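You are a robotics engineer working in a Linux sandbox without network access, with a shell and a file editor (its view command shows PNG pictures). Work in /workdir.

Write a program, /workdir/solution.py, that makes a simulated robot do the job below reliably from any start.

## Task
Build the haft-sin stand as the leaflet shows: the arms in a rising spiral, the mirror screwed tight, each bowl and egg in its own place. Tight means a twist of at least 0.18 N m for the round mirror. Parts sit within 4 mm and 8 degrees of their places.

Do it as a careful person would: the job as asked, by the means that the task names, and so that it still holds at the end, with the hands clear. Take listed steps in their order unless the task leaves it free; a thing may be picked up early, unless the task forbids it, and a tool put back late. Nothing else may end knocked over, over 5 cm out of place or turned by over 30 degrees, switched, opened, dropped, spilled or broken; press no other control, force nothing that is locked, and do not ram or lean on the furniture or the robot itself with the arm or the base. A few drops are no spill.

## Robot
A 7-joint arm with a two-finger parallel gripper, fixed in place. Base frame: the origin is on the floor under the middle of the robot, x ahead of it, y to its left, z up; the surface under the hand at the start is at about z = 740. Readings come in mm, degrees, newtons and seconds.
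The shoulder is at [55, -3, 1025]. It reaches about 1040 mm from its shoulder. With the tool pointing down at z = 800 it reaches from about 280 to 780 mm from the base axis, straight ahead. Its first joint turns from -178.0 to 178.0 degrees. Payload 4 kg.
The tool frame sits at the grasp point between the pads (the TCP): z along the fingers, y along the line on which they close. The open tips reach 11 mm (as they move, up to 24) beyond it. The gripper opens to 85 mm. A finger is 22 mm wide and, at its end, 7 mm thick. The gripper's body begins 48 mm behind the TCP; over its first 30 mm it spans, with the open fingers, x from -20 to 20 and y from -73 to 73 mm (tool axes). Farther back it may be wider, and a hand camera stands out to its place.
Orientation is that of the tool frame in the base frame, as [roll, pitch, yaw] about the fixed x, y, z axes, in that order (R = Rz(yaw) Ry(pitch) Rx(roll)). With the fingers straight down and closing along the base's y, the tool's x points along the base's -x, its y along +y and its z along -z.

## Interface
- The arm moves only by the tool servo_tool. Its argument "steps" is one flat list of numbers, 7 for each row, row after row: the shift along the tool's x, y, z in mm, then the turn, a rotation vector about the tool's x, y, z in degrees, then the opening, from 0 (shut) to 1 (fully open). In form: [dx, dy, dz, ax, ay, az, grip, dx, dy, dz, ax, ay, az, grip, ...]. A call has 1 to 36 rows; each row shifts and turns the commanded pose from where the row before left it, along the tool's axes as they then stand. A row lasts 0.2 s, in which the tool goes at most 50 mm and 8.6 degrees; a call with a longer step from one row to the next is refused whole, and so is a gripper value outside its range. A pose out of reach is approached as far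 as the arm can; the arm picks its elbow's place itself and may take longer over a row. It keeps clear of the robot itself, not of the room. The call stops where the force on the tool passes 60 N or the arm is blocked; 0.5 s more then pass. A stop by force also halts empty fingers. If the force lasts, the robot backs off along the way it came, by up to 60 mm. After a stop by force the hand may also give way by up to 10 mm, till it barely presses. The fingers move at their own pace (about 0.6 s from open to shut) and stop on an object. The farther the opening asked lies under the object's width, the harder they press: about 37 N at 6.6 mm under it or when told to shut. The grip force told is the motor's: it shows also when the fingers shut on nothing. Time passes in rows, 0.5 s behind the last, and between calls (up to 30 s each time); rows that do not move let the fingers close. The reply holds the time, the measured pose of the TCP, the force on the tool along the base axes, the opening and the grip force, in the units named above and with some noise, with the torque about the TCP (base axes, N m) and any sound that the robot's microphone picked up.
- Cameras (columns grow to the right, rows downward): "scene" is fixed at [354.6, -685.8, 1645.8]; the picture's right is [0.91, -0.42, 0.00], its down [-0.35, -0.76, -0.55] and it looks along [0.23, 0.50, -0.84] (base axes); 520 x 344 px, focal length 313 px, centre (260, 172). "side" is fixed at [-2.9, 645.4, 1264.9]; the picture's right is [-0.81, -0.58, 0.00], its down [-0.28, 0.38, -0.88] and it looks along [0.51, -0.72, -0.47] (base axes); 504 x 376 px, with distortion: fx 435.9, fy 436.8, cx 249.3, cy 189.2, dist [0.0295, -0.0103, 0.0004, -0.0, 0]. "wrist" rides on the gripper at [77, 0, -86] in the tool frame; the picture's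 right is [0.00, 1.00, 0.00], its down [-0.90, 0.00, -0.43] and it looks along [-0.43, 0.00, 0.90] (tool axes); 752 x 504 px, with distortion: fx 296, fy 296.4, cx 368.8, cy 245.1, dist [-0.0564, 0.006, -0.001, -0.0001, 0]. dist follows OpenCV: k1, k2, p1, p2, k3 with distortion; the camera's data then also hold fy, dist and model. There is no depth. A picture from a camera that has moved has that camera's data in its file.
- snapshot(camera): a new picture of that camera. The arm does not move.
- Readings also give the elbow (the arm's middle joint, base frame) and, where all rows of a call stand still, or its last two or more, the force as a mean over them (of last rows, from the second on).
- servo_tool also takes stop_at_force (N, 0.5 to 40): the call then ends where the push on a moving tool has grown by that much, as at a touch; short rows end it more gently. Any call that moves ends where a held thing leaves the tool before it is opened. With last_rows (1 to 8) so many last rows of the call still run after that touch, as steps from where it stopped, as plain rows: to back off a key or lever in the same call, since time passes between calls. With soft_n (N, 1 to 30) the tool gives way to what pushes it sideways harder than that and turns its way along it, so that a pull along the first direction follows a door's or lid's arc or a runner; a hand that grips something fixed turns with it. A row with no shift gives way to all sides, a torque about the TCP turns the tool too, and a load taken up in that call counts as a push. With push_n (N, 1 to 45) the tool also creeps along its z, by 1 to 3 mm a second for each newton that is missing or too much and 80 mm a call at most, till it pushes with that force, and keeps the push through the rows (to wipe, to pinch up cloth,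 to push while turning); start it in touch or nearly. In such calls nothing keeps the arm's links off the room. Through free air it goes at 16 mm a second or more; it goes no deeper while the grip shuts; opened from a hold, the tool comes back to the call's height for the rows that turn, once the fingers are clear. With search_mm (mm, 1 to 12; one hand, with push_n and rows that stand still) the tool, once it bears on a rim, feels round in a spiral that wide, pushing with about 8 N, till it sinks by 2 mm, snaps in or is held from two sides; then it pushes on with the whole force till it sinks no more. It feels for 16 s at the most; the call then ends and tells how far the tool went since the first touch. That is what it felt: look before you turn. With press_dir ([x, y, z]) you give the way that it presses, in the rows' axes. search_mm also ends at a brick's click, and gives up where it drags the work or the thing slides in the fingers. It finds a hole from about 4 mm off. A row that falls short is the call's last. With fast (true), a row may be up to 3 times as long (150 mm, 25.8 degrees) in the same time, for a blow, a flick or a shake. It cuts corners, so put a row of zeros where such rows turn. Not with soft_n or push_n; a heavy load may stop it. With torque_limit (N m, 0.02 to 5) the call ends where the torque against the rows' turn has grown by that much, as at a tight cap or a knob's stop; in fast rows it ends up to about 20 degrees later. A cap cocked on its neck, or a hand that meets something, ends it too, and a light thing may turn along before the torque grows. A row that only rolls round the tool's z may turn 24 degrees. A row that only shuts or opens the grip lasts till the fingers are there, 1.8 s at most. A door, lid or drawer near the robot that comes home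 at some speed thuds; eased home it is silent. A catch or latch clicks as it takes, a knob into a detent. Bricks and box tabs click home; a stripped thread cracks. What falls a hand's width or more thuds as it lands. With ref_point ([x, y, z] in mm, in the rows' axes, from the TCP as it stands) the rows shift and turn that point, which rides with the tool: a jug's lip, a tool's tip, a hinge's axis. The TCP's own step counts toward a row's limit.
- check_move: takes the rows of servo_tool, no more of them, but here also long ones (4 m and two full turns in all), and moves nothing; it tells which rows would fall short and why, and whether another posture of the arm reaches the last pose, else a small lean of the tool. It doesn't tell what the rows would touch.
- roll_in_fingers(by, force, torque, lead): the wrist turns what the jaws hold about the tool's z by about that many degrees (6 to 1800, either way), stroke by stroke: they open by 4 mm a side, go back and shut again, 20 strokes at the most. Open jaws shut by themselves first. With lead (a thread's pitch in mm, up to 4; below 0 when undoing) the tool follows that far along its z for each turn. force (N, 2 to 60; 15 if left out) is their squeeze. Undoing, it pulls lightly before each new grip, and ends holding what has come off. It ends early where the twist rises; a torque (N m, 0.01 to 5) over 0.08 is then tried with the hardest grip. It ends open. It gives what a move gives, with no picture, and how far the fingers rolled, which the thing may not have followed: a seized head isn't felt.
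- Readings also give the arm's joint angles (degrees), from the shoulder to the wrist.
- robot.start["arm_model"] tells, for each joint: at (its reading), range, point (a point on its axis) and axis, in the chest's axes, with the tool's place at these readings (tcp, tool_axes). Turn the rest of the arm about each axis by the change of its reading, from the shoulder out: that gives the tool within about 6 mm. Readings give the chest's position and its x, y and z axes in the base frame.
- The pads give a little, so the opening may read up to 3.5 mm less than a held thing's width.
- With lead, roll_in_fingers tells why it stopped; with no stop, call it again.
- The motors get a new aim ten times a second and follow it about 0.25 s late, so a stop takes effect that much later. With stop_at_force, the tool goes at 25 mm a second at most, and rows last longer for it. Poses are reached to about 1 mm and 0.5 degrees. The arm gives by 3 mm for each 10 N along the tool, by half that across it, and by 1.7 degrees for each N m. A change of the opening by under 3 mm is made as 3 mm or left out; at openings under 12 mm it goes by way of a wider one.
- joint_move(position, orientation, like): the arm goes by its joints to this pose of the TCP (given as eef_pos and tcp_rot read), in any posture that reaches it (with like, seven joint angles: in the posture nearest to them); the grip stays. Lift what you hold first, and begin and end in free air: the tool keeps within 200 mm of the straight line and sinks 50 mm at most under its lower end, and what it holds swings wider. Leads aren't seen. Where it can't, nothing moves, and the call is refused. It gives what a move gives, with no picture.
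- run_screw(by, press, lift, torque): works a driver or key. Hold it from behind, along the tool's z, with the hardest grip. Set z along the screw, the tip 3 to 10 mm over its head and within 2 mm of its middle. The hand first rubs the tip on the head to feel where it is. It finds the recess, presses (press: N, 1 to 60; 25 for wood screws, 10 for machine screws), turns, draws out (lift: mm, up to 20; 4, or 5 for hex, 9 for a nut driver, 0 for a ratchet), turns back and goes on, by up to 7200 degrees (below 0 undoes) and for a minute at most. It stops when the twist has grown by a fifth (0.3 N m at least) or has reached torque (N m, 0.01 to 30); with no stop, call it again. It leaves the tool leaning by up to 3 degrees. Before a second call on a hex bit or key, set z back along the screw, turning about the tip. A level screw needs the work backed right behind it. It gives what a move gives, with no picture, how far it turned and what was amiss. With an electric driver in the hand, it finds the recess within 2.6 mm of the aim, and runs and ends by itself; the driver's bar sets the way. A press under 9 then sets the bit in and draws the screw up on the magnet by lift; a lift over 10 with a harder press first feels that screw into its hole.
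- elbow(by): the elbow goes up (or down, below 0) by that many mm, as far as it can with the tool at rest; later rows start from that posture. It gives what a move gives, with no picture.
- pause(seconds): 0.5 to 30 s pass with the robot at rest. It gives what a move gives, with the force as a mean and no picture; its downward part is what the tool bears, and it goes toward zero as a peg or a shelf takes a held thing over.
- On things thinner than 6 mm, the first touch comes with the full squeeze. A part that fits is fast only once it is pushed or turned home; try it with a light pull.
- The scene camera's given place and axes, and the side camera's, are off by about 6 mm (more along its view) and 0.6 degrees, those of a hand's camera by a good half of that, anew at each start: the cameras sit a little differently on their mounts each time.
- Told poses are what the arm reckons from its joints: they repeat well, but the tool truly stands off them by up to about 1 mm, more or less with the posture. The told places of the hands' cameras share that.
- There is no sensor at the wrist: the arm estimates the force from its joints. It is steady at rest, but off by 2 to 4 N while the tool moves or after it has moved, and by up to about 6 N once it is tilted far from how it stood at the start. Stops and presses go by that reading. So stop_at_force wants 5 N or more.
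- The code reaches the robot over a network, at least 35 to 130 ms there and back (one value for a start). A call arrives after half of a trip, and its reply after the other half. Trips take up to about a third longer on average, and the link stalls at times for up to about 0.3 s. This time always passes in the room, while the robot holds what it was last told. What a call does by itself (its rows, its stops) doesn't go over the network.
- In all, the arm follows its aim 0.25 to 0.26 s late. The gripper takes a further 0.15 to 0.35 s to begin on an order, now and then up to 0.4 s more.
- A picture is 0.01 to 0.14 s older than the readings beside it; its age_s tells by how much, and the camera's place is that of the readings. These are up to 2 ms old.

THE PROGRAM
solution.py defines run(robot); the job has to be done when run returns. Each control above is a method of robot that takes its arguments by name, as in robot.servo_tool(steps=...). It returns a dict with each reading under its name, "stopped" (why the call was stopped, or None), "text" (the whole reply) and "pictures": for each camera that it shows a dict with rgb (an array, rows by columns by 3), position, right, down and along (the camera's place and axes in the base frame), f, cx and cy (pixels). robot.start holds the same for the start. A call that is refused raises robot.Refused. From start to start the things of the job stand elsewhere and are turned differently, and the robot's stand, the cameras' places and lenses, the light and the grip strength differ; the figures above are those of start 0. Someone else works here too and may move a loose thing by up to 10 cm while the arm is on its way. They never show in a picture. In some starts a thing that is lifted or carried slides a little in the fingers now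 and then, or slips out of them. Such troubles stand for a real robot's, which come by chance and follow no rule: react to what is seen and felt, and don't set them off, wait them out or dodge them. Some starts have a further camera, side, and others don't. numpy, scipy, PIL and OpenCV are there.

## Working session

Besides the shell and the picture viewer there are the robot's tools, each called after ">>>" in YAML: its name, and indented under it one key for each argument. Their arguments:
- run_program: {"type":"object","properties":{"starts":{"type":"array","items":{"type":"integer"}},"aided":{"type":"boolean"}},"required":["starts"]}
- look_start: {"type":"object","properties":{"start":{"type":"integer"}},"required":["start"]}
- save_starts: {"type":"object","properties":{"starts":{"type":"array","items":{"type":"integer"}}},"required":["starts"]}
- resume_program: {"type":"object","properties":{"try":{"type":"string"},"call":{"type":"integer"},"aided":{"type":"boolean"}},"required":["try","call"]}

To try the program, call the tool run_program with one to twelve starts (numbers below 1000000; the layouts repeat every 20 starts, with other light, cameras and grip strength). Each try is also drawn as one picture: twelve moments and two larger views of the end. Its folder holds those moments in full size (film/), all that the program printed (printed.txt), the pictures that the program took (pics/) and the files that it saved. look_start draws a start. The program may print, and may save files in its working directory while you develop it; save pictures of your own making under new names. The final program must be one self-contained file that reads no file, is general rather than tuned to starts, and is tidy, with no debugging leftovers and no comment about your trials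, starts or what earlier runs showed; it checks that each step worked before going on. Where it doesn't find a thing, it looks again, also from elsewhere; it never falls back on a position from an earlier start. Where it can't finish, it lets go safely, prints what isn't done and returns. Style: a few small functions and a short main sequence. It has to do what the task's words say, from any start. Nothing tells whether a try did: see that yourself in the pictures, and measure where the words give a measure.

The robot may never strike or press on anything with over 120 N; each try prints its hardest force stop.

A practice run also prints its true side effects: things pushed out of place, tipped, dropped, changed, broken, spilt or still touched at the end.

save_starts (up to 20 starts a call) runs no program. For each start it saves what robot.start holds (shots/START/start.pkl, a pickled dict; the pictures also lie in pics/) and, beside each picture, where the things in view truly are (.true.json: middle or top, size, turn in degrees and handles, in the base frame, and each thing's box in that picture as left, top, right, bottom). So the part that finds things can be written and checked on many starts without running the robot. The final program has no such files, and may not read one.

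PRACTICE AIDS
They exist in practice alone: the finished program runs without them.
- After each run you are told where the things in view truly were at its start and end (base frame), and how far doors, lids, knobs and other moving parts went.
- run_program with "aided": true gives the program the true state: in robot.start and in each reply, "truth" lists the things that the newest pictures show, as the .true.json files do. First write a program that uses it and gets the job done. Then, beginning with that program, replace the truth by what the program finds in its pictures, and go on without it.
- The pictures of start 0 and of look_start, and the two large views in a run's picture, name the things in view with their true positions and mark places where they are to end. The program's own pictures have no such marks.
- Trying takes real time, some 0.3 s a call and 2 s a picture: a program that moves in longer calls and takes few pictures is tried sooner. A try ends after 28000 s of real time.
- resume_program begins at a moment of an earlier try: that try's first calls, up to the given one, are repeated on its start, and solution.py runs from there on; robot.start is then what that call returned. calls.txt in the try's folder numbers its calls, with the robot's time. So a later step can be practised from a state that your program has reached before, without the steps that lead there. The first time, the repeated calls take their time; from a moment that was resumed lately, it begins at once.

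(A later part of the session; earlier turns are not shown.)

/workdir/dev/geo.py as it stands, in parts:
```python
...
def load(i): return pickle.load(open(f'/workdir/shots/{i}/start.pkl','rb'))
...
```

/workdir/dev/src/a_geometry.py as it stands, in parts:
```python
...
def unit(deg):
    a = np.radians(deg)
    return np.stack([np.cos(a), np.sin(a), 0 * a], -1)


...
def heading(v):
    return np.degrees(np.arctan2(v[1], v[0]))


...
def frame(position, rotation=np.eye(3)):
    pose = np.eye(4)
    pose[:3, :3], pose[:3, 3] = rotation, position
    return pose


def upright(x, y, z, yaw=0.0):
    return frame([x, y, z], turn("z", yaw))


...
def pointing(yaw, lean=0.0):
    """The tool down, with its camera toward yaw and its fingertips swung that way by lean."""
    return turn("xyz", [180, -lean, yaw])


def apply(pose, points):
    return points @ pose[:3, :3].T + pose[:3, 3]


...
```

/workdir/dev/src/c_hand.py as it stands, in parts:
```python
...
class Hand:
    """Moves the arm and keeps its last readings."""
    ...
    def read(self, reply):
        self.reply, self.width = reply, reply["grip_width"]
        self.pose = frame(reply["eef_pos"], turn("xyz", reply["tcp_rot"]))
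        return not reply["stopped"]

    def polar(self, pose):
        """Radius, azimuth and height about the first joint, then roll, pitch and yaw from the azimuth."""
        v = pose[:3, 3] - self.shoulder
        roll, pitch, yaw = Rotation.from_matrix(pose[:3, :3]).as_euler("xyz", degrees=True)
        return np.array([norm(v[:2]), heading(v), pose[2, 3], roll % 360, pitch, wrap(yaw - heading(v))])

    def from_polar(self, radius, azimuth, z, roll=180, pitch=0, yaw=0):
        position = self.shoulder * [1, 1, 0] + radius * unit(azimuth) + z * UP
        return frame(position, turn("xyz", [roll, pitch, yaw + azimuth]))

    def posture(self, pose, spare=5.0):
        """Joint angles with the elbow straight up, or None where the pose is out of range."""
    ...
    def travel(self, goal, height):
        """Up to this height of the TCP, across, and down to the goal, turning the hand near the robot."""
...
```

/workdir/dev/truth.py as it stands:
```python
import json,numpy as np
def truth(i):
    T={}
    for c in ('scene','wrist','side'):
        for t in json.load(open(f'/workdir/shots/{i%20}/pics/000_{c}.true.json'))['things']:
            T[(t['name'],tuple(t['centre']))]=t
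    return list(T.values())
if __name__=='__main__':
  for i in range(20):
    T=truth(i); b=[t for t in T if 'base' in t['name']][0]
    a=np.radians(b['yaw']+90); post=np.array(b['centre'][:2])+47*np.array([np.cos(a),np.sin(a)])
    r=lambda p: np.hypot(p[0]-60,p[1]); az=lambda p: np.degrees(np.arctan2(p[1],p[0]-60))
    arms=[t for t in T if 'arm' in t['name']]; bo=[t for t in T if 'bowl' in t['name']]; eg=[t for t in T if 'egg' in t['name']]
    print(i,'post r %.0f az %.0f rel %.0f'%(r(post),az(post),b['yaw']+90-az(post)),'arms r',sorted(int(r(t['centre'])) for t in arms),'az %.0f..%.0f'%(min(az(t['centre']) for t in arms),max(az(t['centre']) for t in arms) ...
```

```bash
cd /workdir; cat dev/m3.py dev/m4.py dev/t2.py; python - <<'E'
import pickle
s=pickle.load(open('shots/3/start.pkl','rb'))
for k,v in s.items():
    if k=='pictures':
        for n,c in v.items(): print(n,{a:(b if a!='rgb' else b.shape) for a,b in c.items()})
    elif k!='text': print(k,v)
E
```

```text
from fit0 import *
np.set_printoptions(precision=2,suppress=True)
cam=np.array([1.98,-.87,.9,.14,-.23,-.42])
A=np.arange(48)*2*np.pi/48
def lathe(pr): return np.vstack([np.c_[r*np.cos(A),r*np.sin(A),0*A+z] for r,z in pr])
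def outline(v,pieces):
    H=[cv2.convexHull(v.proj(p).astype(np.float32),returnPoints=False)[:,0] for p in pieces]; out=[]
    for k,(p,h) in enumerate(zip(pieces,H)):
        uv=v.proj(p)
        for a,b in zip(h,np.roll(h,-1)):
            d=uv[b]-uv[a]; L=np.linalg.norm(d); n=max(1,int(L/2.5))
            if L<.3: continue
            for t in (np.arange(n)+.5)/n:
                q=uv[a]+t*d
                if all(j==k or cv2.pointPolygonTest(v.proj(pieces[j])[H[j]].astype(np.float32),(float(q[0]),float(q[1])),True)<-2 for j in range(len(pieces))): out.append((k,a,b,t,d[1]/L,-d[0]/L))
    return np.array(out)
def pts(pieces,o):
    off=np.r_[0,np.cumsum([len(p) for p in pieces])][o[:,0].astype(int)]; P=np.vstack(pieces)
    return P[off+o[:,1].astype(int)]*(1-o[:,3:4])+P[off+o[:,2].astype(int)]*o[:,3:4]
def fit2(vs,model,x0,reaches):
    x=np.array(x0,float)
    for reach in reaches:
        obs=[]
        for v in vs:
            v.set(cam); pc=model(x); ol=outline(v,pc); uv=v.proj(pts(pc,ol)); n=ol[:,4:]
            o=np.arange(-reach-1,reach+1.01,.25); pr=cv2.cvtColor((v.sample(uv[:,None]+o[None,:,None]*n[:,None])/255).astype(np.float32),cv2.COLOR_RGB2Lab)*[.5,1,1]
            g=np.linalg.norm(pr[:,4:]-pr[:,:-4],axis=2); o=o[2:-2]; k=g.argmax(1)
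            w=np.clip(g-.7*g.max(1)[:,None],0,None)*(np.abs(o-o[k][:,None])<1.1); d=(w*o).sum(1)/(w.sum(1)+1e-9)
            ok=(g.max(1)>3)&(np.abs(d)<reach); obs.append((ol[ok],(uv+d[:,None]*n)[ok]))
        f=lambda x: np.concatenate([((v.proj(pts(model(x),ol))-t)*ol[:,4:]).sum(1) for v,(ol,t) in zip(vs,obs)]+[(x-x0)*.05])
        r=least_squares(f,x,loss='cauchy',f_scale=max(.3,reach/6)); x=r.x
    print('med',np.median(np.abs(r.fun)).round(2),x); return x
def show(v,pc): return draw(v,pts(pc,outline(v,pc))[::2],out=380)
def mirror(x):
    X,Y,yaw,zc,R,t,rs,zs=x
    d=lathe([(R-1.5,-t),(R,-t/3),(R,t/3),(R-1.5,t)])[:,[0,2,1]]+[0,0,zc]; s=lathe([(rs,746),(rs,zs),(5,zs+10)])
    Q=Rot.from_euler('z',yaw,degrees=True).as_matrix()
    return [p@Q.T+[X,Y,0] for p in (d,s)]
vm=views('005_start0',[73,76,78,65])+views('007_start0',[117,119,114])+views('006_start0',[45])
x=fit2(vm,mirror,[406,-449,95,795,24,3,13,762],[6,4,3,2,1.5,1.5]); ims=[show(v,mirror(x)) for v in vm[:5]]
Z=np.array([758,762,766,770,775,780,785,790,795,798.5,800])
def egg(x): return [lathe(list(zip(x[2:13],Z)))+[x[0],x[1],0],lathe([(x[13],746),(x[14],758)])+[x[0],x[1],0]]
ve=views('006_start0',[45,47])+views('007_start0',[117])+views('005_start0',[65,68])
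x=fit2(ve,egg,[318,-298,9,12.5,14.7,16,16.3,15.8,14.3,12,8.8,5,1.5,10.5,11.2],[6,4,3,2,1.5,1.5]); ims+=[show(v,egg(x)) for v in ve[:3]]
Zb=np.array([753,756,760,765,770,775,778])
def bowl(x): return [lathe(list(zip(x[2:9],Zb)))+[x[0],x[1],0],lathe([(x[9],746),(x[10],753)])+[x[0],x[1],0]]
vb=views('006_start0',[45,47])+views('005_start0',[86,65,68,71])
x=fit2(vb,bowl,[478.5,-300.5,18,22,25,27,28,28,28,16,17.3],[4,3,2,1.5,1.5]); ims+=[show(v,bowl(x)) for v in vb[:2]]
grid(ims,5)
from fit0 import *
import glob,sys
cam=np.array([1.98,-.87,.9,.14,-.23,-.42])
ims=[]
for f in sys.argv[1:]:
    v=V(pic(f)); v.set(cam)
    P=np.vstack([circle([628.1,-98.4,z],r,24)[0] for r,z in ((14,877.9),(14,895.9),(17,874))])
    P=P[((v.p-[628.1,-98.4,0])[:2]*(P[:,:2]-[628.1,-98.4])).sum(1)>0]
    ims.append(draw(v,P,half=55,out=380,ctr=[628.1,-98.4,885]))
grid(ims,4)
from motion import *
from geo import load
from truth import truth
class R: start=load(0)
h=Hand(R)
inv=np.linalg.inv
def grasp(at,low,yaw,lean,width):
    Rm=pointing(yaw,lean); t=tip_reach(width)
    tip=np.array(at)+[0,0,low+11*abs(np.sin(np.radians(lean)))]
    return frame(tip-t*Rm[:,2],Rm)
def arm_posts(T):
    c=[(0,17),(82,23.5)]+[(x,5) for x in range(20,60,7)]
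    return [[*apply(T,np.array([x,0,0.]))[:2],r,T[2,3]+14] for x,r in c]
for i in range(20):
    T=truth(i); b=[t for t in T if 'base' in t['name']][0]
    post=np.array([*b['centre'][:2],0])+50*unit(b['yaw']+90); front=b['yaw']-90
    arms=[upright(*(np.array([*t['centre'][:2],746])-44.25*unit(t['yaw'])),t['yaw']) for t in T if 'arm' in t['name']]
    slots=[upright(*post[:2],774+14*k,front+k*360/7) for k in range(7)]
    P=np.array([[*post[:2],11,873],[*post[:2],2.5,887]])
    hp=hand_points(26)
    G=[(s,l,grasp([43-l*.1*s,0,0],1.5,180 if s>0 else 0,l*s,10)) for s in (1,-1) for l in range(-40,41,5)]  # l>0: body leans away from hub
    okp=np.array([[h.posture(a@g) is not None and h.posture(lifted(a@g,30)) is not None for s,l,g in G] for a in arms])
    oks=np.array([[h.posture(a@g) is not None and h.posture(lifted(a@g,897-a[2,3])) is not None and clearance(apply(a@g,hp),P)>5 for s,l,g in G] for a in slots])
    cost=np.array([[min([abs(l) for (s,l,g),o in zip(G,p&q) if o]+[999]) for q in oks] for p in okp])
    from scipy.optimize import linear_sum_assignment as lsa
    r,c=lsa(cost.T**2)
    out=[]
    for order in (range(7),):
      for k in order:
        posts=sum([arm_posts(s) for s in slots],[])+[[*post[:2],24,946]]
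        tops=[57,33,41,60,61,40,36]
        for j in order:
            if j==k: break
            q=apply(slots[j],np.array([82,0,6.])); posts+=[[*q[:2],28,q[2]+32],[*q[:2],22,q[2]+tops[j]]]
        posts=np.array(posts); q=apply(slots[k],np.array([82,0,6.])); hp=hand_points(65); best=[]
        for l in range(-30,31,5):
            for y in range(0,360,10):
                g=grasp(q,21-abs(l)*.12,y,l,56)
                if h.posture(g) is None or h.posture(lifted(g,30)) is None: continue
                cl=clearance(apply(g,hp),posts); best.append((min(cl,8)-abs(l)*.1,round(cl),l))
        out.append(tuple(int(v) for v in max(best)[1:]) if best else None)
    print(i,'arm leans',cost.T[r,c],'bowls',out)
stopped None
time_s 0.0
eef_pos [453.4, -71.3, 1042.5]
tcp_rot [179.8, 0.0, 179.7]
ft_force [0.0, 0.0, 0.0]
ft_torque [0.0, 0.0, 0.0]
grip_width 85.2
grasp_force 0.1
joint angles [15.0, 14.1, 32.9, 92.8, -8.0, 75.5, -161.1]
elbow [164.0, 20.9, 1431.9]
chest position [-0.1, 0.1, 1024.9]
chest axes [[1.0, -0.0004, 0.0], [0.0004, 1.0, 0.0], [0.0, 0.0, 1.0]]
scene {'position': array([  33. ,  806.9, 1415.2]), 'right': array([-0.8382, -0.5454,  0.    ]), 'down': array([-0.3407,  0.5237, -0.7808]), 'along': array([ 0.4258, -0.6545, -0.6248]), 'f': 389.1, 'cx': 260.0, 'cy': 172.0, 'age_s': 0.1, 'rgb': (344, 520, 3)}
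wrist {'position': array([ 375.9,  -71.1, 1128.2]), 'right': array([0.0035, 1.    , 0.002 ]), 'down': array([ 0.9031, -0.004 ,  0.4295]), 'along': array([ 4.295e-01,  2.000e-04, -9.031e-01]), 'f': 296.0, 'cx': 368.8, 'cy': 245.1, 'fy': 296.4, 'dist': array([-0.0564,  0.006 , -0.001 , -0.0001,  0.    ]), 'model': 'radial', 'age_s': 0.048, 'rgb': (504, 752, 3)}
side {'position': array([ 244.2, -748.8, 1267.8]), 'right': array([ 0.9471, -0.3209,  0.    ]), 'down': array([-0.1584, -0.4673, -0.8698]), 'along': array([ 0.2791,  0.8238, -0.4934]), 'f': 423.5, 'cx': 249.3, 'cy': 189.2, 'fy': 424.4, 'dist': array([ 0.0295, -0.0103,  0.0004, -0.    ,  0.    ]), 'model': 'radial', 'age_s': 0.064, 'rgb': (376, 504, 3)}
arm_model {'at': [14.95, 14.13, 32.86, 92.78, -8.02, 75.47, -161.14], 'range': [[-175.0, 175.0], [-126.0, 126.0], [-175.0, 175.0], [2.0, 145.0], [-175.0, 175.0], [-117.0, 117.0], [-175.0, 175.0]], 'point': [[60.0, 0.0, -128.4], [61.4, -5.2, 0.0], [112.6, 1.9, 204.0], [164.1, 21.2, 407.2], [356.6, -38.8, 353.9], [453.5, -72.2, 327.2], [453.6, -71.5, 159.7]], 'axis': [[0.0, 0.0, 1.0], [-0.258, 0.9661, 0.0], [-0.2358, -0.063, -0.9698], [0.2916, 0.9473, -0.1325], [-0.9145, 0.3167, 0.2518], [0.3279, 0.9447, 0.0026], [0.0, -0.0028, 1.0]], 'slides': [False, False, False, False, False, False, False], 'tcp': [453.6, -71.2, 17.7], 'tool_axes': [[-1.0, 0.0049, 0.0], [0.0049, 1.0, 0.0028], [0.0, 0.0028, -1.0]]}
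```

```bash
cd /workdir; cat > dev/collect.py <<'E'

def run(robot):
    h=Hand(robot); things=list(robot.start['truth'])
    def snap():
        r=robot.snapshot(camera='wrist'); things.extend(r.get('truth',[]))
    for k,az in enumerate(np.linspace(-60,100,9)):
        h.travel(h.from_polar(500,az,1080,180,-(5,30)[k%2],0),1080); snap()
    b=[t for t in things if 'base' in t['name']][-1]
    post=np.array([*b['centre'][:2],0])+50*unit(b['yaw']+90); S=upright(*post[:2],762,b['yaw']-90)
    T=apply(S,np.array([70,0,0.])); az=heading(T-h.shoulder)
    for yaw,lean,d in ((0,15,260),(80,0,190),(155,10,200),(-80,0,190),(-155,10,300),(-90,20,300),(0,0,190)):
        R=pointing(az+yaw,lean); g=frame(T-R@[30,0,d],R)
        print(yaw,lean,g[:3,3].round(),h.posture(g) is not None)
        h.travel(g,1000); snap()
    h.travel(h.from_polar(h.polar(S)[0]-120,h.polar(S)[1]-12,1030,180,-55,0),1030); snap()
    print(things[-1])
E
cat dev/src/a_geometry.py dev/src/c_hand.py dev/collect.py > solution.py
```

```text
(no output)
```

>>> run_program:
  starts: [20,21,22,23,24,25,26,27,28,29]
  aided: true

```text
start 20: the program crashed; ended at 0 s after 0 calls; force stops 0; side effects: none; picture: runs/020_start20/film.png
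truly, at the start (base frame, mm): marble base middle [578.0, -100.0, 814.0], turned -88.0 degrees; ring arm middle [412.0, 252.0, 753.0], turned 180.0 degrees; ring arm middle [410.0, 189.0, 753.0], turned 0.0 degrees; ring arm middle [412.0, 126.0, 753.0], turned 180.0 degrees; ring arm middle [410.0, 315.0, 753.0], turned 0.0 degrees; ring arm middle [577.0, 315.0, 753.0], turned 180.0 degrees; ring arm middle [574.0, 252.0, 753.0], turned 0.0 degrees; ring arm middle [576.0, 188.0, 753.0], turned 180.0 degrees; small bowl of garlic middle [582.0, -464.0, 776.0], turned -85.0 degrees; small bowl of wheat sprouts middle [487.0, -386.0, 774.0], turned -85.0 degrees; small bowl of samanu pudding middle [566.0, -292.0, 762.0], turned -85.0 degrees; small bowl of senjed berries middle [391.0, -308.0, 766.0], turned -85.0 degrees; small bowl of apple middle [495.0, -472.0, 776.0], turned -85.0 degrees; small bowl of sumac middle [574.0, -378.0, 766.0], turned -85.0 degrees; small bowl of coins middle [479.0, -300.0, 764.0], turned -85.0 degrees; red painted egg middle [330.0, -432.0, 773.0], turned -85.0 degrees
truly, at the end (base frame, mm): marble base middle [578.0, -100.0, 814.0], turned -88.0 degrees; ring arm middle [412.0, 252.0, 753.0], turned 180.0 degrees; ring arm middle [410.0, 189.0, 753.0], turned 0.0 degrees; ring arm middle [412.0, 126.0, 753.0], turned 180.0 degrees; ring arm middle [410.0, 315.0, 753.0], turned 0.0 degrees; ring arm middle [577.0, 315.0, 753.0], turned 180.0 degrees; ring arm middle [574.0, 252.0, 753.0], turned 0.0 degrees; ring arm middle [576.0, 188.0, 753.0], turned 180.0 degrees; small bowl of garlic middle [582.0, -464.0, 776.0], turned -85.0 degrees; small bowl of wheat sprouts middle [487.0, -386.0, 774.0], turned -85.0 degrees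; small bowl of samanu pudding middle [566.0, -292.0, 762.0], turned -85.0 degrees; small bowl of senjed berries middle [391.0, -308.0, 766.0], turned -85.0 degrees; small bowl of apple middle [495.0, -472.0, 776.0], turned -85.0 degrees; small bowl of sumac middle [574.0, -378.0, 766.0], turned -85.0 degrees; small bowl of coins middle [479.0, -300.0, 764.0], turned -85.0 degrees; red painted egg middle [330.0, -432.0, 773.0], turned -85.0 degrees
Traceback (most recent call last):
  File "solution.py", line 203, in run
    h.travel(h.from_polar(500,az,1080,180,-(5,30)[k%2],0),1080); snap()
    ~~~~~~~~^^^^^^^^^^^^^^^^^^^^^^^^^^^^^^^^^^^^^^^^^^^^^^^^^^^
  File "solution.py", line 175, in travel
    self.fly(self.from_polar(*point))
    ~~~~~~~~^^^^^^^^^^^^^^^^^^^^^^^^^
  File "solution.py", line 157, in fly
    pose = self.eased(pose)
  File "solution.py", line 153, in eased
    raise Trouble("a pose is out of reach")
<run_path>.Trouble: a pose is out of reach

start 21: the program crashed; ended at 38 s after 30 calls; force stops 0; side effects: none; picture: runs/020_start21/film.png
truly, at the start (base frame, mm): marble base middle [460.0, 453.0, 814.0], turned -49.0 degrees; ring arm middle [117.0, 606.0, 753.0], turned -137.0 degrees; ring arm middle [158.0, 558.0, 753.0], turned 43.0 degrees; ring arm middle [203.0, 514.0, 753.0], turned -137.0 degrees; ring arm middle [72.0, 651.0, 753.0], turned 43.0 degrees; ring arm middle [194.0, 764.0, 753.0], turned -137.0 degrees; ring arm middle [235.0, 717.0, 753.0], turned 43.0 degrees; ring arm middle [280.0, 672.0, 753.0], turned -137.0 degrees; small bowl of garlic middle [771.0, 198.0, 776.0], turned -45.0 degrees; small bowl of wheat sprouts middle [648.0, 198.0, 774.0], turned -45.0 degrees; small bowl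 of samanu pudding middle [650.0, 321.0, 762.0], turned -45.0 degrees; small bowl of senjed berries middle [524.0, 198.0, 766.0], turned -45.0 degrees; small bowl of apple middle [708.0, 136.0, 776.0], turned -45.0 degrees; small bowl of sumac middle [710.0, 259.0, 766.0], turned -45.0 degrees; small bowl of coins middle [587.0, 259.0, 764.0], turned -45.0 degrees; red painted egg middle [556.0, 63.0, 773.0], turned -45.0 degrees
truly, at the end (base frame, mm): marble base middle [460.0, 453.0, 814.0], turned -49.0 degrees; ring arm middle [117.0, 606.0, 753.0], turned -137.0 degrees; ring arm middle [158.0, 558.0, 753.0], turned 43.0 degrees; ring arm middle [203.0, 514.0, 753.0], turned -137.0 degrees; ring arm middle [72.0, 651.0, 753.0], turned 43.0 degrees; ring arm middle [194.0, 764.0, 753.0], turned -137.0 degrees; ring arm middle [235.0, 717.0, 753.0], turned 43.0 degrees; ring arm middle [280.0, 672.0, 753.0], turned -137.0 degrees; small bowl of garlic middle [771.0, 198.0, 776.0], turned -45.0 degrees; small bowl of wheat sprouts middle [648.0, 198.0, 774.0], turned -45.0 degrees; small bowl of samanu pudding middle [650.0, 321.0, 762.0], turned -45.0 degrees; small bowl of senjed berries middle [524.0, 198.0, 766.0], turned -45.0 degrees; small bowl of apple middle [708.0, 136.0, 776.0], turned -45.0 degrees; small bowl of sumac middle [710.0, 259.0, 766.0], turned -45.0 degrees; small bowl of coins middle [587.0, 259.0, 764.0], turned -45.0 degrees; red painted egg middle [556.0, 63.0, 773.0], turned -45.0 degrees
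Traceback (most recent call last):
  File "solution.py", line 203, in run
    h.travel(h.from_polar(500,az,1080,180,-(5,30)[k%2],0),1080); snap()
    ~~~~~~~~^^^^^^^^^^^^^^^^^^^^^^^^^^^^^^^^^^^^^^^^^^^^^^^^^^^
  File "solution.py", line 175, in travel
    self.fly(self.from_polar(*point))
    ~~~~~~~~^^^^^^^^^^^^^^^^^^^^^^^^^
  File "solution.py", line 159, in fly
    done = self.read(self.robot.joint_move(position=pose[:3, 3].tolist(), orientation=angles.tolist(),
                     ~~~~~~~~~~~~~~~~~~~~~^^^^^^^^^^^^^^^^^^^^^^^^^^^^^^^^^^^^^^^^^^^^^^^^^^^^^^^^^^^^
Refused: it found no way there; nothing moved

start 22: the program crashed; ended at 41 s after 32 calls; force stops 0; side effects: none; picture: runs/020_start22/film.png
truly, at the start (base frame, mm): marble base middle [381.0, 480.0, 814.0], turned -69.0 degrees; ring arm middle [29.0, 612.0, 753.0], turned -136.0 degrees; ring arm middle [70.0, 565.0, 753.0], turned 44.0 degrees; ring arm middle [116.0, 521.0, 753.0], turned -136.0 degrees; ring arm middle [-17.0, 657.0, 753.0], turned 44.0 degrees; ring arm middle [104.0, 771.0, 753.0], turned -136.0 degrees; ring arm middle [146.0, 724.0, 753.0], turned 44.0 degrees; ring arm middle [191.0, 680.0, 753.0], turned -136.0 degrees; small bowl of garlic middle [663.0, 214.0, 776.0], turned -44.0 degrees; small bowl of wheat sprouts middle [540.0, 211.0, 774.0], turned -44.0 degrees; small bowl of samanu pudding middle [540.0, 335.0, 762.0], turned -44.0 degrees; small bowl of senjed berries middle [417.0, 209.0, 766.0], turned -44.0 degrees; small bowl of apple middle [602.0, 151.0, 776.0], turned -44.0 degrees; small bowl of sumac middle [602.0, 274.0, 766.0], turned -44.0 degrees; small bowl of coins middle [478.0, 272.0, 764.0], turned -44.0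 degrees; red painted egg middle [451.0, 75.0, 773.0], turned -44.0 degrees
truly, at the end (base frame, mm): marble base middle [381.0, 480.0, 814.0], turned -69.0 degrees; ring arm middle [29.0, 612.0, 753.0], turned -136.0 degrees; ring arm middle [70.0, 565.0, 753.0], turned 44.0 degrees; ring arm middle [116.0, 521.0, 753.0], turned -136.0 degrees; ring arm middle [-17.0, 657.0, 753.0], turned 44.0 degrees; ring arm middle [104.0, 771.0, 753.0], turned -136.0 degrees; ring arm middle [146.0, 724.0, 753.0], turned 44.0 degrees; ring arm middle [191.0, 680.0, 753.0], turned -136.0 degrees; small bowl of garlic middle [663.0, 214.0, 776.0], turned -44.0 degrees; small bowl of wheat sprouts middle [540.0, 211.0, 774.0], turned -44.0 degrees; small bowl of samanu pudding middle [540.0, 335.0, 762.0], turned -44.0 degrees; small bowl of senjed berries middle [417.0, 209.0, 766.0], turned -44.0 degrees; small bowl of apple middle [602.0, 151.0, 776.0], turned -44.0 degrees; small bowl of sumac middle [602.0, 274.0, 766.0], turned -44.0 degrees; small bowl of coins middle [478.0, 272.0, 764.0], turned -44.0 degrees; red painted egg middle [451.0, 75.0, 773.0], turned -44.0 degrees
Traceback (most recent call last):
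  File "solution.py", line 203, in run
    h.travel(h.from_polar(500,az,1080,180,-(5,30)[k%2],0),1080); snap()
    ~~~~~~~~^^^^^^^^^^^^^^^^^^^^^^^^^^^^^^^^^^^^^^^^^^^^^^^^^^^
  File "solution.py", line 175, in travel
    self.fly(self.from_polar(*point))
    ~~~~~~~~^^^^^^^^^^^^^^^^^^^^^^^^^
  File "solution.py", line 159, in fly
    done = self.read(self.robot.joint_move(position=pose[:3, 3].tolist(), orientation=angles.tolist(),
                     ~~~~~~~~~~~~~~~~~~~~~^^^^^^^^^^^^^^^^^^^^^^^^^^^^^^^^^^^^^^^^^^^^^^^^^^^^^^^^^^^^
Refused: it found no way there; nothing moved

start 23: the program crashed; ended at 42 s after 30 calls; force stops 0; side effects: none; picture: runs/020_start23/film.png
truly, at the start (base frame, mm): marble base middle [569.0, 92.0, 814.0], turned -88.0 degrees; ring arm middle [382.0, 438.0, 753.0], turned -172.0 degrees; ring arm middle [388.0, 375.0, 753.0], turned 8.0 degrees; ring arm middle [400.0, 313.0, 753.0], turned -172.0 degrees; ring arm middle [370.0, 500.0, 753.0], turned 8.0 degrees; ring arm middle [535.0, 524.0, 753.0], turned -172.0 degrees; ring arm middle [542.0, 461.0, 753.0], turned 8.0 degrees; ring arm middle [553.0, 398.0, 753.0], turned -172.0 degrees; small bowl of garlic middle [568.0, -298.0, 776.0], turned -90.0 degrees; small bowl of wheat sprouts middle [480.0, -211.0, 774.0], turned -90.0 degrees; small bowl of samanu pudding middle [569.0, -125.0, 762.0], turned -90.0 degrees; small bowl of senjed berries middle [393.0, -124.0, 766.0], turned -90.0 degrees; small bowl of apple middle [480.0, -298.0, 776.0], turned -90.0 degrees; small bowl of sumac middle [568.0, -212.0, 766.0], turned -90.0 degrees; small bowl of coins middle [481.0, -125.0, 764.0], turned -90.0 degrees; red painted egg middle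 [320.0, -242.0, 773.0], turned -90.0 degrees
truly, at the end (base frame, mm): marble base middle [569.0, 92.0, 814.0], turned -88.0 degrees; ring arm middle [382.0, 438.0, 753.0], turned -172.0 degrees; ring arm middle [388.0, 375.0, 753.0], turned 8.0 degrees; ring arm middle [400.0, 313.0, 753.0], turned -172.0 degrees; ring arm middle [370.0, 500.0, 753.0], turned 8.0 degrees; ring arm middle [535.0, 524.0, 753.0], turned -172.0 degrees; ring arm middle [542.0, 461.0, 753.0], turned 8.0 degrees; ring arm middle [553.0, 398.0, 753.0], turned -172.0 degrees; small bowl of garlic middle [568.0, -298.0, 776.0], turned -90.0 degrees; small bowl of wheat sprouts middle [480.0, -211.0, 774.0], turned -90.0 degrees; small bowl of samanu pudding middle [569.0, -125.0, 762.0], turned -90.0 degrees; small bowl of senjed berries middle [393.0, -124.0, 766.0], turned -90.0 degrees; small bowl of apple middle [480.0, -298.0, 776.0], turned -90.0 degrees; small bowl of sumac middle [568.0, -212.0, 766.0], turned -90.0 degrees; small bowl of coins middle [481.0, -125.0, 764.0], turned -90.0 degrees; red painted egg middle [320.0, -242.0, 773.0], turned -90.0 degrees
Traceback (most recent call last):
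  File "solution.py", line 203, in run
    h.travel(h.from_polar(500,az,1080,180,-(5,30)[k%2],0),1080); snap()
    ~~~~~~~~^^^^^^^^^^^^^^^^^^^^^^^^^^^^^^^^^^^^^^^^^^^^^^^^^^^
  File "solution.py", line 175, in travel
    self.fly(self.from_polar(*point))
    ~~~~~~~~^^^^^^^^^^^^^^^^^^^^^^^^^
  File "solution.py", line 159, in fly
    done = self.read(self.robot.joint_move(position=pose[:3, 3].tolist(), orientation=angles.tolist(),
                     ~~~~~~~~~~~~~~~~~~~~~^^^^^^^^^^^^^^^^^^^^^^^^^^^^^^^^^^^^^^^^^^^^^^^^^^^^^^^^^^^^
Refused: it found no way there; nothing moved

start 24: the program crashed; ended at 37 s after 28 calls; force stops 0; side effects: none; picture: runs/020_start24/film.png
truly, at the start (base frame, mm): marble base middle [558.0, -91.0, 814.0], turned -100.0 degrees; ring arm middle [390.0, 284.0, 753.0], turned -179.0 degrees; ring arm middle [389.0, 220.0, 753.0], turned 1.0 degrees; ring arm middle [392.0, 157.0, 753.0], turned -179.0 degrees; ring arm middle [386.0, 347.0, 753.0], turned 1.0 degrees; ring arm middle [552.0, 350.0, 753.0], turned -179.0 degrees; ring arm middle [551.0, 287.0, 753.0], turned 1.0 degrees; ring arm middle [555.0, 224.0, 753.0], turned -179.0 degrees; small bowl of garlic middle [579.0, -508.0, 776.0], turned -92.0 degrees; small bowl of wheat sprouts middle [494.0, -418.0, 774.0], turned -92.0 degrees; small bowl of samanu pudding middle [585.0, -335.0, 762.0], turned -92.0 degrees; small bowl of senjed berries middle [409.0, -329.0, 766.0], turned -92.0 degrees; small bowl of apple middle [491.0, -505.0, 776.0], turned -92.0 degrees; small bowl of sumac middle [582.0, -421.0, 766.0], turned -92.0 degrees; small bowl of coins middle [497.0, -332.0, 764.0], turned -92.0 degrees; red painted egg middle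 [333.0, -444.0, 773.0], turned -92.0 degrees
truly, at the end (base frame, mm): marble base middle [558.0, -91.0, 814.0], turned -100.0 degrees; ring arm middle [390.0, 284.0, 753.0], turned -179.0 degrees; ring arm middle [389.0, 220.0, 753.0], turned 1.0 degrees; ring arm middle [392.0, 157.0, 753.0], turned -179.0 degrees; ring arm middle [386.0, 347.0, 753.0], turned 1.0 degrees; ring arm middle [552.0, 350.0, 753.0], turned -179.0 degrees; ring arm middle [551.0, 287.0, 753.0], turned 1.0 degrees; ring arm middle [555.0, 224.0, 753.0], turned -179.0 degrees; small bowl of garlic middle [579.0, -508.0, 776.0], turned -92.0 degrees; small bowl of wheat sprouts middle [494.0, -418.0, 774.0], turned -92.0 degrees; small bowl of samanu pudding middle [585.0, -335.0, 762.0], turned -92.0 degrees; small bowl of senjed berries middle [409.0, -329.0, 766.0], turned -92.0 degrees; small bowl of apple middle [491.0, -505.0, 776.0], turned -92.0 degrees; small bowl of sumac middle [582.0, -421.0, 766.0], turned -92.0 degrees; small bowl of coins middle [497.0, -332.0, 764.0], turned -92.0 degrees; red painted egg middle [333.0, -444.0, 773.0], turned -92.0 degrees
Traceback (most recent call last):
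  File "solution.py", line 203, in run
    h.travel(h.from_polar(500,az,1080,180,-(5,30)[k%2],0),1080); snap()
    ~~~~~~~~^^^^^^^^^^^^^^^^^^^^^^^^^^^^^^^^^^^^^^^^^^^^^^^^^^^
  File "solution.py", line 175, in travel
    self.fly(self.from_polar(*point))
    ~~~~~~~~^^^^^^^^^^^^^^^^^^^^^^^^^
  File "solution.py", line 159, in fly
    done = self.read(self.robot.joint_move(position=pose[:3, 3].tolist(), orientation=angles.tolist(),
                     ~~~~~~~~~~~~~~~~~~~~~^^^^^^^^^^^^^^^^^^^^^^^^^^^^^^^^^^^^^^^^^^^^^^^^^^^^^^^^^^^^
Refused: it found no way there; nothing moved

start 25: the program crashed; ended at 39 s after 32 calls; force stops 0; side effects: none; picture: runs/020_start25/film.png
truly, at the start (base frame, mm): marble base middle [435.0, 533.0, 814.0], turned -51.0 degrees; ring arm middle [53.0, 645.0, 753.0], turned -139.0 degrees; ring arm middle [93.0, 596.0, 753.0], turned 41.0 degrees; ring arm middle [136.0, 549.0, 753.0], turned -139.0 degrees; ring arm middle [10.0, 692.0, 753.0], turned 41.0 degrees; ring arm middle [137.0, 800.0, 753.0], turned -139.0 degrees; ring arm middle [176.0, 751.0, 753.0], turned 41.0 degrees; ring arm middle [219.0, 704.0, 753.0], turned -139.0 degrees; small bowl of garlic middle [712.0, 247.0, 776.0], turned -49.0 degrees; small bowl of wheat sprouts middle [588.0, 254.0, 774.0], turned -49.0 degrees; small bowl of samanu pudding middle [598.0, 377.0, 762.0], turned -49.0 degrees; small bowl of senjed berries middle [465.0, 262.0, 766.0], turned -49.0 degrees; small bowl of apple middle [645.0, 189.0, 776.0], turned -49.0 degrees; small bowl of sumac middle [655.0, 312.0, 766.0], turned -49.0 degrees; small bowl of coins middle [532.0, 320.0, 764.0], turned -49.0 degrees; red painted egg middle [488.0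, 126.0, 773.0], turned -49.0 degrees
truly, at the end (base frame, mm): marble base middle [435.0, 533.0, 814.0], turned -51.0 degrees; ring arm middle [53.0, 645.0, 753.0], turned -139.0 degrees; ring arm middle [93.0, 596.0, 753.0], turned 41.0 degrees; ring arm middle [136.0, 549.0, 753.0], turned -139.0 degrees; ring arm middle [10.0, 692.0, 753.0], turned 41.0 degrees; ring arm middle [137.0, 800.0, 753.0], turned -139.0 degrees; ring arm middle [176.0, 751.0, 753.0], turned 41.0 degrees; ring arm middle [219.0, 704.0, 753.0], turned -139.0 degrees; small bowl of garlic middle [712.0, 247.0, 776.0], turned -49.0 degrees; small bowl of wheat sprouts middle [588.0, 254.0, 774.0], turned -49.0 degrees; small bowl of samanu pudding middle [598.0, 377.0, 762.0], turned -49.0 degrees; small bowl of senjed berries middle [465.0, 262.0, 766.0], turned -49.0 degrees; small bowl of apple middle [645.0, 189.0, 776.0], turned -49.0 degrees; small bowl of sumac middle [655.0, 312.0, 766.0], turned -49.0 degrees; small bowl of coins middle [532.0, 320.0, 764.0], turned -49.0 degrees; red painted egg middle [488.0, 126.0, 773.0], turned -49.0 degrees
Traceback (most recent call last):
  File "solution.py", line 203, in run
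    h.travel(h.from_polar(500,az,1080,180,-(5,30)[k%2],0),1080); snap()
    ~~~~~~~~^^^^^^^^^^^^^^^^^^^^^^^^^^^^^^^^^^^^^^^^^^^^^^^^^^^
  File "solution.py", line 175, in travel
    self.fly(self.from_polar(*point))
    ~~~~~~~~^^^^^^^^^^^^^^^^^^^^^^^^^
  File "solution.py", line 159, in fly
    done = self.read(self.robot.joint_move(position=pose[:3, 3].tolist(), orientation=angles.tolist(),
                     ~~~~~~~~~~~~~~~~~~~~~^^^^^^^^^^^^^^^^^^^^^^^^^^^^^^^^^^^^^^^^^^^^^^^^^^^^^^^^^^^^
Refused: it found no way there; nothing moved

start 26: the program crashed; ended at 37 s after 31 calls; force stops 0; side effects: none; picture: runs/020_start26/film.png
truly, at the start (base frame, mm): marble base middle [420.0, 443.0, 814.0], turned -41.0 degrees; ring arm middle [81.0, 589.0, 753.0], turned -144.0 degrees; ring arm middle [116.0, 536.0, 753.0], turned 36.0 degrees; ring arm middle [155.0, 486.0, 753.0], turned -144.0 degrees; ring arm middle [43.0, 639.0, 753.0], turned 36.0 degrees; ring arm middle [178.0, 736.0, 753.0], turned -144.0 degrees; ring arm middle [213.0, 683.0, 753.0], turned 36.0 degrees; ring arm middle [252.0, 633.0, 753.0], turned -144.0 degrees; small bowl of garlic middle [725.0, 175.0, 776.0], turned -41.0 degrees; small bowl of wheat sprouts middle [602.0, 166.0, 774.0], turned -41.0 degrees; small bowl of samanu pudding middle [595.0, 289.0, 762.0], turned -41.0 degrees; small bowl of senjed berries middle [479.0, 156.0, 766.0], turned -41.0 degrees; small bowl of apple middle [667.0, 109.0, 776.0], turned -41.0 degrees; small bowl of sumac middle [660.0, 232.0, 766.0], turned -41.0 degrees; small bowl of coins middle [537.0, 223.0, 764.0], turned -41.0 degrees; red painted egg middle [521.0, 24.0, 773.0], turned -41.0 degrees
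truly, at the end (base frame, mm): marble base middle [420.0, 443.0, 814.0], turned -41.0 degrees; ring arm middle [81.0, 589.0, 753.0], turned -144.0 degrees; ring arm middle [116.0, 536.0, 753.0], turned 36.0 degrees; ring arm middle [155.0, 486.0, 753.0], turned -144.0 degrees; ring arm middle [43.0, 639.0, 753.0], turned 36.0 degrees; ring arm middle [178.0, 736.0, 753.0], turned -144.0 degrees; ring arm middle [213.0, 683.0, 753.0], turned 36.0 degrees; ring arm middle [252.0, 633.0, 753.0], turned -144.0 degrees; small bowl of garlic middle [725.0, 175.0, 776.0], turned -41.0 degrees; small bowl of wheat sprouts middle [602.0, 166.0, 774.0], turned -41.0 degrees; small bowl of samanu pudding middle [595.0, 289.0, 762.0], turned -41.0 degrees; small bowl of senjed berries middle [479.0, 156.0, 766.0], turned -41.0 degrees; small bowl of apple middle [667.0, 109.0, 776.0], turned -41.0 degrees; small bowl of sumac middle [660.0, 232.0, 766.0], turned -41.0 degrees; small bowl of coins middle [537.0, 223.0, 764.0], turned -41.0 degrees; red painted egg middle [521.0, 24.0, 773.0], turned -41.0 degrees
Traceback (most recent call last):
  File "solution.py", line 203, in run
    h.travel(h.from_polar(500,az,1080,180,-(5,30)[k%2],0),1080); snap()
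    ~~~~~~~~^^^^^^^^^^^^^^^^^^^^^^^^^^^^^^^^^^^^^^^^^^^^^^^^^^^
  File "solution.py", line 175, in travel
    self.fly(self.from_polar(*point))
    ~~~~~~~~^^^^^^^^^^^^^^^^^^^^^^^^^
  File "solution.py", line 159, in fly
    done = self.read(self.robot.joint_move(position=pose[:3, 3].tolist(), orientation=angles.tolist(),
                     ~~~~~~~~~~~~~~~~~~~~~^^^^^^^^^^^^^^^^^^^^^^^^^^^^^^^^^^^^^^^^^^^^^^^^^^^^^^^^^^^^
Refused: it found no way there; nothing moved

start 27: the program crashed; ended at 38 s after 30 calls; force stops 0; side effects: none; picture: runs/020_start27/film.png
truly, at the start (base frame, mm): marble base middle [423.0, 468.0, 814.0], turned -34.0 degrees; ring arm middle [107.0, 600.0, 753.0], turned -133.0 degrees; ring arm middle [152.0, 555.0, 753.0], turned 47.0 degrees; ring arm middle [200.0, 514.0, 753.0], turned -133.0 degrees; ring arm middle [59.0, 641.0, 753.0], turned 47.0 degrees; ring arm middle [172.0, 763.0, 753.0], turned -133.0 degrees; ring arm middle [217.0, 718.0, 753.0], turned 47.0 degrees; ring arm middle [265.0, 677.0, 753.0], turned -133.0 degrees; small bowl of garlic middle [738.0, 224.0, 776.0], turned -41.0 degrees; small bowl of wheat sprouts middle [615.0, 214.0, 774.0], turned -41.0 degrees; small bowl of samanu pudding middle [607.0, 337.0, 762.0], turned -41.0 degrees; small bowl of senjed berries middle [492.0, 204.0, 766.0], turned -41.0 degrees; small bowl of apple middle [680.0, 158.0, 776.0], turned -41.0 degrees; small bowl of sumac middle [673.0, 281.0, 766.0], turned -41.0 degrees; small bowl of coins middle [550.0, 271.0, 764.0], turned -41.0 degrees; red painted egg middle [534.0, 73.0, 773.0], turned -41.0 degrees
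truly, at the end (base frame, mm): marble base middle [423.0, 468.0, 814.0], turned -34.0 degrees; ring arm middle [107.0, 600.0, 753.0], turned -133.0 degrees; ring arm middle [152.0, 555.0, 753.0], turned 47.0 degrees; ring arm middle [200.0, 514.0, 753.0], turned -133.0 degrees; ring arm middle [59.0, 641.0, 753.0], turned 47.0 degrees; ring arm middle [172.0, 763.0, 753.0], turned -133.0 degrees; ring arm middle [217.0, 718.0, 753.0], turned 47.0 degrees; ring arm middle [265.0, 677.0, 753.0], turned -133.0 degrees; small bowl of garlic middle [738.0, 224.0, 776.0], turned -41.0 degrees; small bowl of wheat sprouts middle [615.0, 214.0, 774.0], turned -41.0 degrees; small bowl of samanu pudding middle [607.0, 337.0, 762.0], turned -41.0 degrees; small bowl of senjed berries middle [492.0, 204.0, 766.0], turned -41.0 degrees; small bowl of apple middle [680.0, 158.0, 776.0], turned -41.0 degrees; small bowl of sumac middle [673.0, 281.0, 766.0], turned -41.0 degrees; small bowl of coins middle [550.0, 271.0, 764.0], turned -41.0 degrees; red painted egg middle [534.0, 73.0, 773.0], turned -41.0 degrees
Traceback (most recent call last):
  File "solution.py", line 203, in run
    h.travel(h.from_polar(500,az,1080,180,-(5,30)[k%2],0),1080); snap()
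    ~~~~~~~~^^^^^^^^^^^^^^^^^^^^^^^^^^^^^^^^^^^^^^^^^^^^^^^^^^^
  File "solution.py", line 175, in travel
    self.fly(self.from_polar(*point))
    ~~~~~~~~^^^^^^^^^^^^^^^^^^^^^^^^^
  File "solution.py", line 159, in fly
    done = self.read(self.robot.joint_move(position=pose[:3, 3].tolist(), orientation=angles.tolist(),
                     ~~~~~~~~~~~~~~~~~~~~~^^^^^^^^^^^^^^^^^^^^^^^^^^^^^^^^^^^^^^^^^^^^^^^^^^^^^^^^^^^^
Refused: it found no way there; nothing moved

start 28: the program crashed; ended at 39 s after 31 calls; force stops 0; side effects: none; picture: runs/020_start28/film.png
truly, at the start (base frame, mm): marble base middle [425.0, 512.0, 814.0], turned -47.0 degrees; ring arm middle [65.0, 679.0, 753.0], turned -145.0 degrees; ring arm middle [99.0, 626.0, 753.0], turned 35.0 degrees; ring arm middle [137.0, 575.0, 753.0], turned -145.0 degrees; ring arm middle [27.0, 730.0, 753.0], turned 35.0 degrees; ring arm middle [163.0, 825.0, 753.0], turned -145.0 degrees; ring arm middle [197.0, 771.0, 753.0], turned 35.0 degrees; ring arm middle [235.0, 721.0, 753.0], turned -145.0 degrees; small bowl of garlic middle [711.0, 248.0, 776.0], turned -41.0 degrees; small bowl of wheat sprouts middle [588.0, 239.0, 774.0], turned -41.0 degrees; small bowl of samanu pudding middle [581.0, 362.0, 762.0], turned -41.0 degrees; small bowl of senjed berries middle [465.0, 229.0, 766.0], turned -41.0 degrees; small bowl of apple middle [653.0, 182.0, 776.0], turned -41.0 degrees; small bowl of sumac middle [646.0, 305.0, 766.0], turned -41.0 degrees; small bowl of coins middle [523.0, 296.0, 764.0], turned -41.0 degrees; red painted egg middle [507.0, 97.0, 773.0], turned -41.0 degrees
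truly, at the end (base frame, mm): marble base middle [425.0, 512.0, 814.0], turned -47.0 degrees; ring arm middle [65.0, 679.0, 753.0], turned -145.0 degrees; ring arm middle [99.0, 626.0, 753.0], turned 35.0 degrees; ring arm middle [137.0, 575.0, 753.0], turned -145.0 degrees; ring arm middle [27.0, 730.0, 753.0], turned 35.0 degrees; ring arm middle [163.0, 825.0, 753.0], turned -145.0 degrees; ring arm middle [197.0, 771.0, 753.0], turned 35.0 degrees; ring arm middle [235.0, 721.0, 753.0], turned -145.0 degrees; small bowl of garlic middle [711.0, 248.0, 776.0], turned -41.0 degrees; small bowl of wheat sprouts middle [588.0, 239.0, 774.0], turned -41.0 degrees; small bowl of samanu pudding middle [581.0, 362.0, 762.0], turned -41.0 degrees; small bowl of senjed berries middle [465.0, 229.0, 766.0], turned -41.0 degrees; small bowl of apple middle [653.0, 182.0, 776.0], turned -41.0 degrees; small bowl of sumac middle [646.0, 305.0, 766.0], turned -41.0 degrees; small bowl of coins middle [523.0, 296.0, 764.0], turned -41.0 degrees; red painted egg middle [507.0, 97.0, 773.0], turned -41.0 degrees
Traceback (most recent call last):
  File "solution.py", line 203, in run
    h.travel(h.from_polar(500,az,1080,180,-(5,30)[k%2],0),1080); snap()
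    ~~~~~~~~^^^^^^^^^^^^^^^^^^^^^^^^^^^^^^^^^^^^^^^^^^^^^^^^^^^
  File "solution.py", line 175, in travel
    self.fly(self.from_polar(*point))
    ~~~~~~~~^^^^^^^^^^^^^^^^^^^^^^^^^
  File "solution.py", line 159, in fly
    done = self.read(self.robot.joint_move(position=pose[:3, 3].tolist(), orientation=angles.tolist(),
                     ~~~~~~~~~~~~~~~~~~~~~^^^^^^^^^^^^^^^^^^^^^^^^^^^^^^^^^^^^^^^^^^^^^^^^^^^^^^^^^^^^
Refused: it found no way there; nothing moved

start 29: the program crashed; ended at 39 s after 28 calls; force stops 0; side effects: none; picture: runs/020_start29/film.png
truly, at the start (base frame, mm): marble base middle [540.0, 21.0, 814.0], turned -101.0 degrees; ring arm middle [397.0, 333.0, 753.0], turned 180.0 degrees; ring arm middle [395.0, 270.0, 753.0], turned 0.0 degrees; ring arm middle [397.0, 207.0, 753.0], turned 180.0 degrees; ring arm middle [395.0, 397.0, 753.0], turned 0.0 degrees; ring arm middle [561.0, 396.0, 753.0], turned 180.0 degrees; ring arm middle [559.0, 333.0, 753.0], turned 0.0 degrees; ring arm middle [561.0, 270.0, 753.0], turned 180.0 degrees; small bowl of garlic middle [585.0, -395.0, 776.0], turned -90.0 degrees; small bowl of wheat sprouts middle [497.0, -308.0, 774.0], turned -90.0 degrees; small bowl of samanu pudding middle [585.0, -222.0, 762.0], turned -90.0 degrees; small bowl of senjed berries middle [409.0, -222.0, 766.0], turned -90.0 degrees; small bowl of apple middle [497.0, -395.0, 776.0], turned -90.0 degrees; small bowl of sumac middle [585.0, -308.0, 766.0], turned -90.0 degrees; small bowl of coins middle [497.0, -222.0, 764.0], turned -90.0 degrees; red painted egg middle [337.0, -340.0, 773.0], turned -90.0 degrees
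truly, at the end (base frame, mm): marble base middle [540.0, 21.0, 814.0], turned -101.0 degrees; ring arm middle [397.0, 333.0, 753.0], turned 180.0 degrees; ring arm middle [395.0, 270.0, 753.0], turned 0.0 degrees; ring arm middle [397.0, 207.0, 753.0], turned 180.0 degrees; ring arm middle [395.0, 397.0, 753.0], turned 0.0 degrees; ring arm middle [561.0, 396.0, 753.0], turned 180.0 degrees; ring arm middle [559.0, 333.0, 753.0], turned 0.0 degrees; ring arm middle [561.0, 270.0, 753.0], turned 180.0 degrees; small bowl of garlic middle [585.0, -395.0, 776.0], turned -90.0 degrees; small bowl of wheat sprouts middle [497.0, -308.0, 774.0], turned -90.0 degrees; small bowl of samanu pudding middle [585.0, -222.0, 762.0], turned -90.0 degrees; small bowl of senjed berries middle [409.0, -222.0, 766.0], turned -90.0 degrees; small bowl of apple middle [497.0, -395.0, 776.0], turned -90.0 degrees; small bowl of sumac middle [585.0, -308.0, 766.0], turned -90.0 degrees; small bowl of coins middle [497.0, -222.0, 764.0], turned -90.0 degrees; red painted egg middle [337.0, -340.0, 773.0], turned -90.0 degrees
Traceback (most recent call last):
  File "solution.py", line 203, in run
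    h.travel(h.from_polar(500,az,1080,180,-(5,30)[k%2],0),1080); snap()
    ~~~~~~~~^^^^^^^^^^^^^^^^^^^^^^^^^^^^^^^^^^^^^^^^^^^^^^^^^^^
  File "solution.py", line 175, in travel
    self.fly(self.from_polar(*point))
    ~~~~~~~~^^^^^^^^^^^^^^^^^^^^^^^^^
  File "solution.py", line 159, in fly
    done = self.read(self.robot.joint_move(position=pose[:3, 3].tolist(), orientation=angles.tolist(),
                     ~~~~~~~~~~~~~~~~~~~~~^^^^^^^^^^^^^^^^^^^^^^^^^^^^^^^^^^^^^^^^^^^^^^^^^^^^^^^^^^^^
Refused: it found no way there; nothing moved
```

```bash
cd /workdir; cut -c1-260 runs/020_start21/calls.txt | tail -14; cut -c1-260 runs/020_start24/calls.txt | tail -4; python - <<'E'
exec(open('dev/src/a_geometry.py').read()+open('dev/src/c_hand.py').read())
import pickle
class R: start=pickle.load(open('shots/0/start.pkl','rb'))
h=Hand(R); print(h.polar(h.pose), h.posture(h.pose))
for l in (5,30):
    print(np.round(h.posture(h.from_polar(500,100,1080,180,-l,0),0),1))
E
```

```text
16 23.2 s joint_move
17 23.3 s snapshot
18 25.1 s joint_move
19 26.8 s joint_move
20 26.9 s snapshot
21 28.6 s joint_move
22 30.4 s joint_move
23 30.4 s snapshot
24 32.2 s joint_move
25 34.0 s joint_move
26 34.0 s snapshot
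27 35.8 s joint_move
28 37.5 s joint_move
29 37.6 s snapshot
24 33.2 s joint_move
25 35.0 s joint_move
26 35.0 s snapshot
27 36.8 s joint_move
[ 424.41764808  -57.13742655 1029.6         180.            0.
 -122.86257345] [np.float64(-57.13742655048052), np.float64(16.94068629258948), 0.0, np.float64(89.3478318521748), np.float64(-0.0), np.float64(73.71148185523569), np.float64(-122.86257344951946)]
[100.   22.3   0.   72.4   0.   80.3   0. ]
[100.    6.2   0.  101.4   0.   42.4   0. ]
```

```bash
cd /workdir; ls runs/020_start21/pics | grep wrist.png; cat runs/020_start21/calls.txt | tr '\n' ';'; for s in 21 24; do cat $(ls runs/020_start$s/pics/*wrist.json | tail -1); echo; done; ls runs/020_start21
```

```text
000_wrist.png
010_wrist.png
013_wrist.png
017_wrist.png
021_wrist.png
024_wrist.png
028_wrist.png
032_wrist.png
035_wrist.png
1 1.4 s joint_move;2 3.4 s joint_move;3 5.4 s joint_move;4 7.4 s joint_move;5 9.4 s joint_move;6 11.5 s joint_move;7 12.5 s joint_move;8 12.6 s snapshot;9 14.3 s joint_move;10 16.1 s joint_move;11 16.1 s snapshot;12 17.9 s joint_move;13 19.6 s joint_move;14 19.7 s snapshot;15 21.4 s joint_move;16 23.2 s joint_move;17 23.3 s snapshot;18 25.1 s joint_move;19 26.8 s joint_move;20 26.9 s snapshot;21 28.6 s joint_move;22 30.4 s joint_move;23 30.4 s snapshot;24 32.2 s joint_move;25 34.0 s joint_move;26 34.0 s snapshot;27 35.8 s joint_move;28 37.5 s joint_move;29 37.6 s snapshot;{"position": [149.5, 514.7, 1192.8], "right": [0.9843, -0.1764, 0.0021], "down": [-0.1756, -0.9812, -0.0799], "along": [0.0162, 0.0782, -0.9968], "f": 296.0, "cx": 368.8, "cy": 245.1, "fy": 296.4, "dist": [-0.0564, 0.006, -0.001, -0.0001, 0], "model": "radial", "age_s": 0.106}
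{"position": [150.4, 515.4, 1192.5], "right": [0.9845, -0.175, -0.0042], "down": [-0.1748, -0.9816, -0.0768], "along": [0.0093, 0.0764, -0.9971], "f": 296.0, "cx": 368.8, "cy": 245.1, "fy": 296.4, "dist": [-0.0564, 0.006, -0.001, -0.0001, 0], "model": "radial", "age_s": 0.024}
calls.txt
film
film.png
pics
printed.txt
solution.py
```

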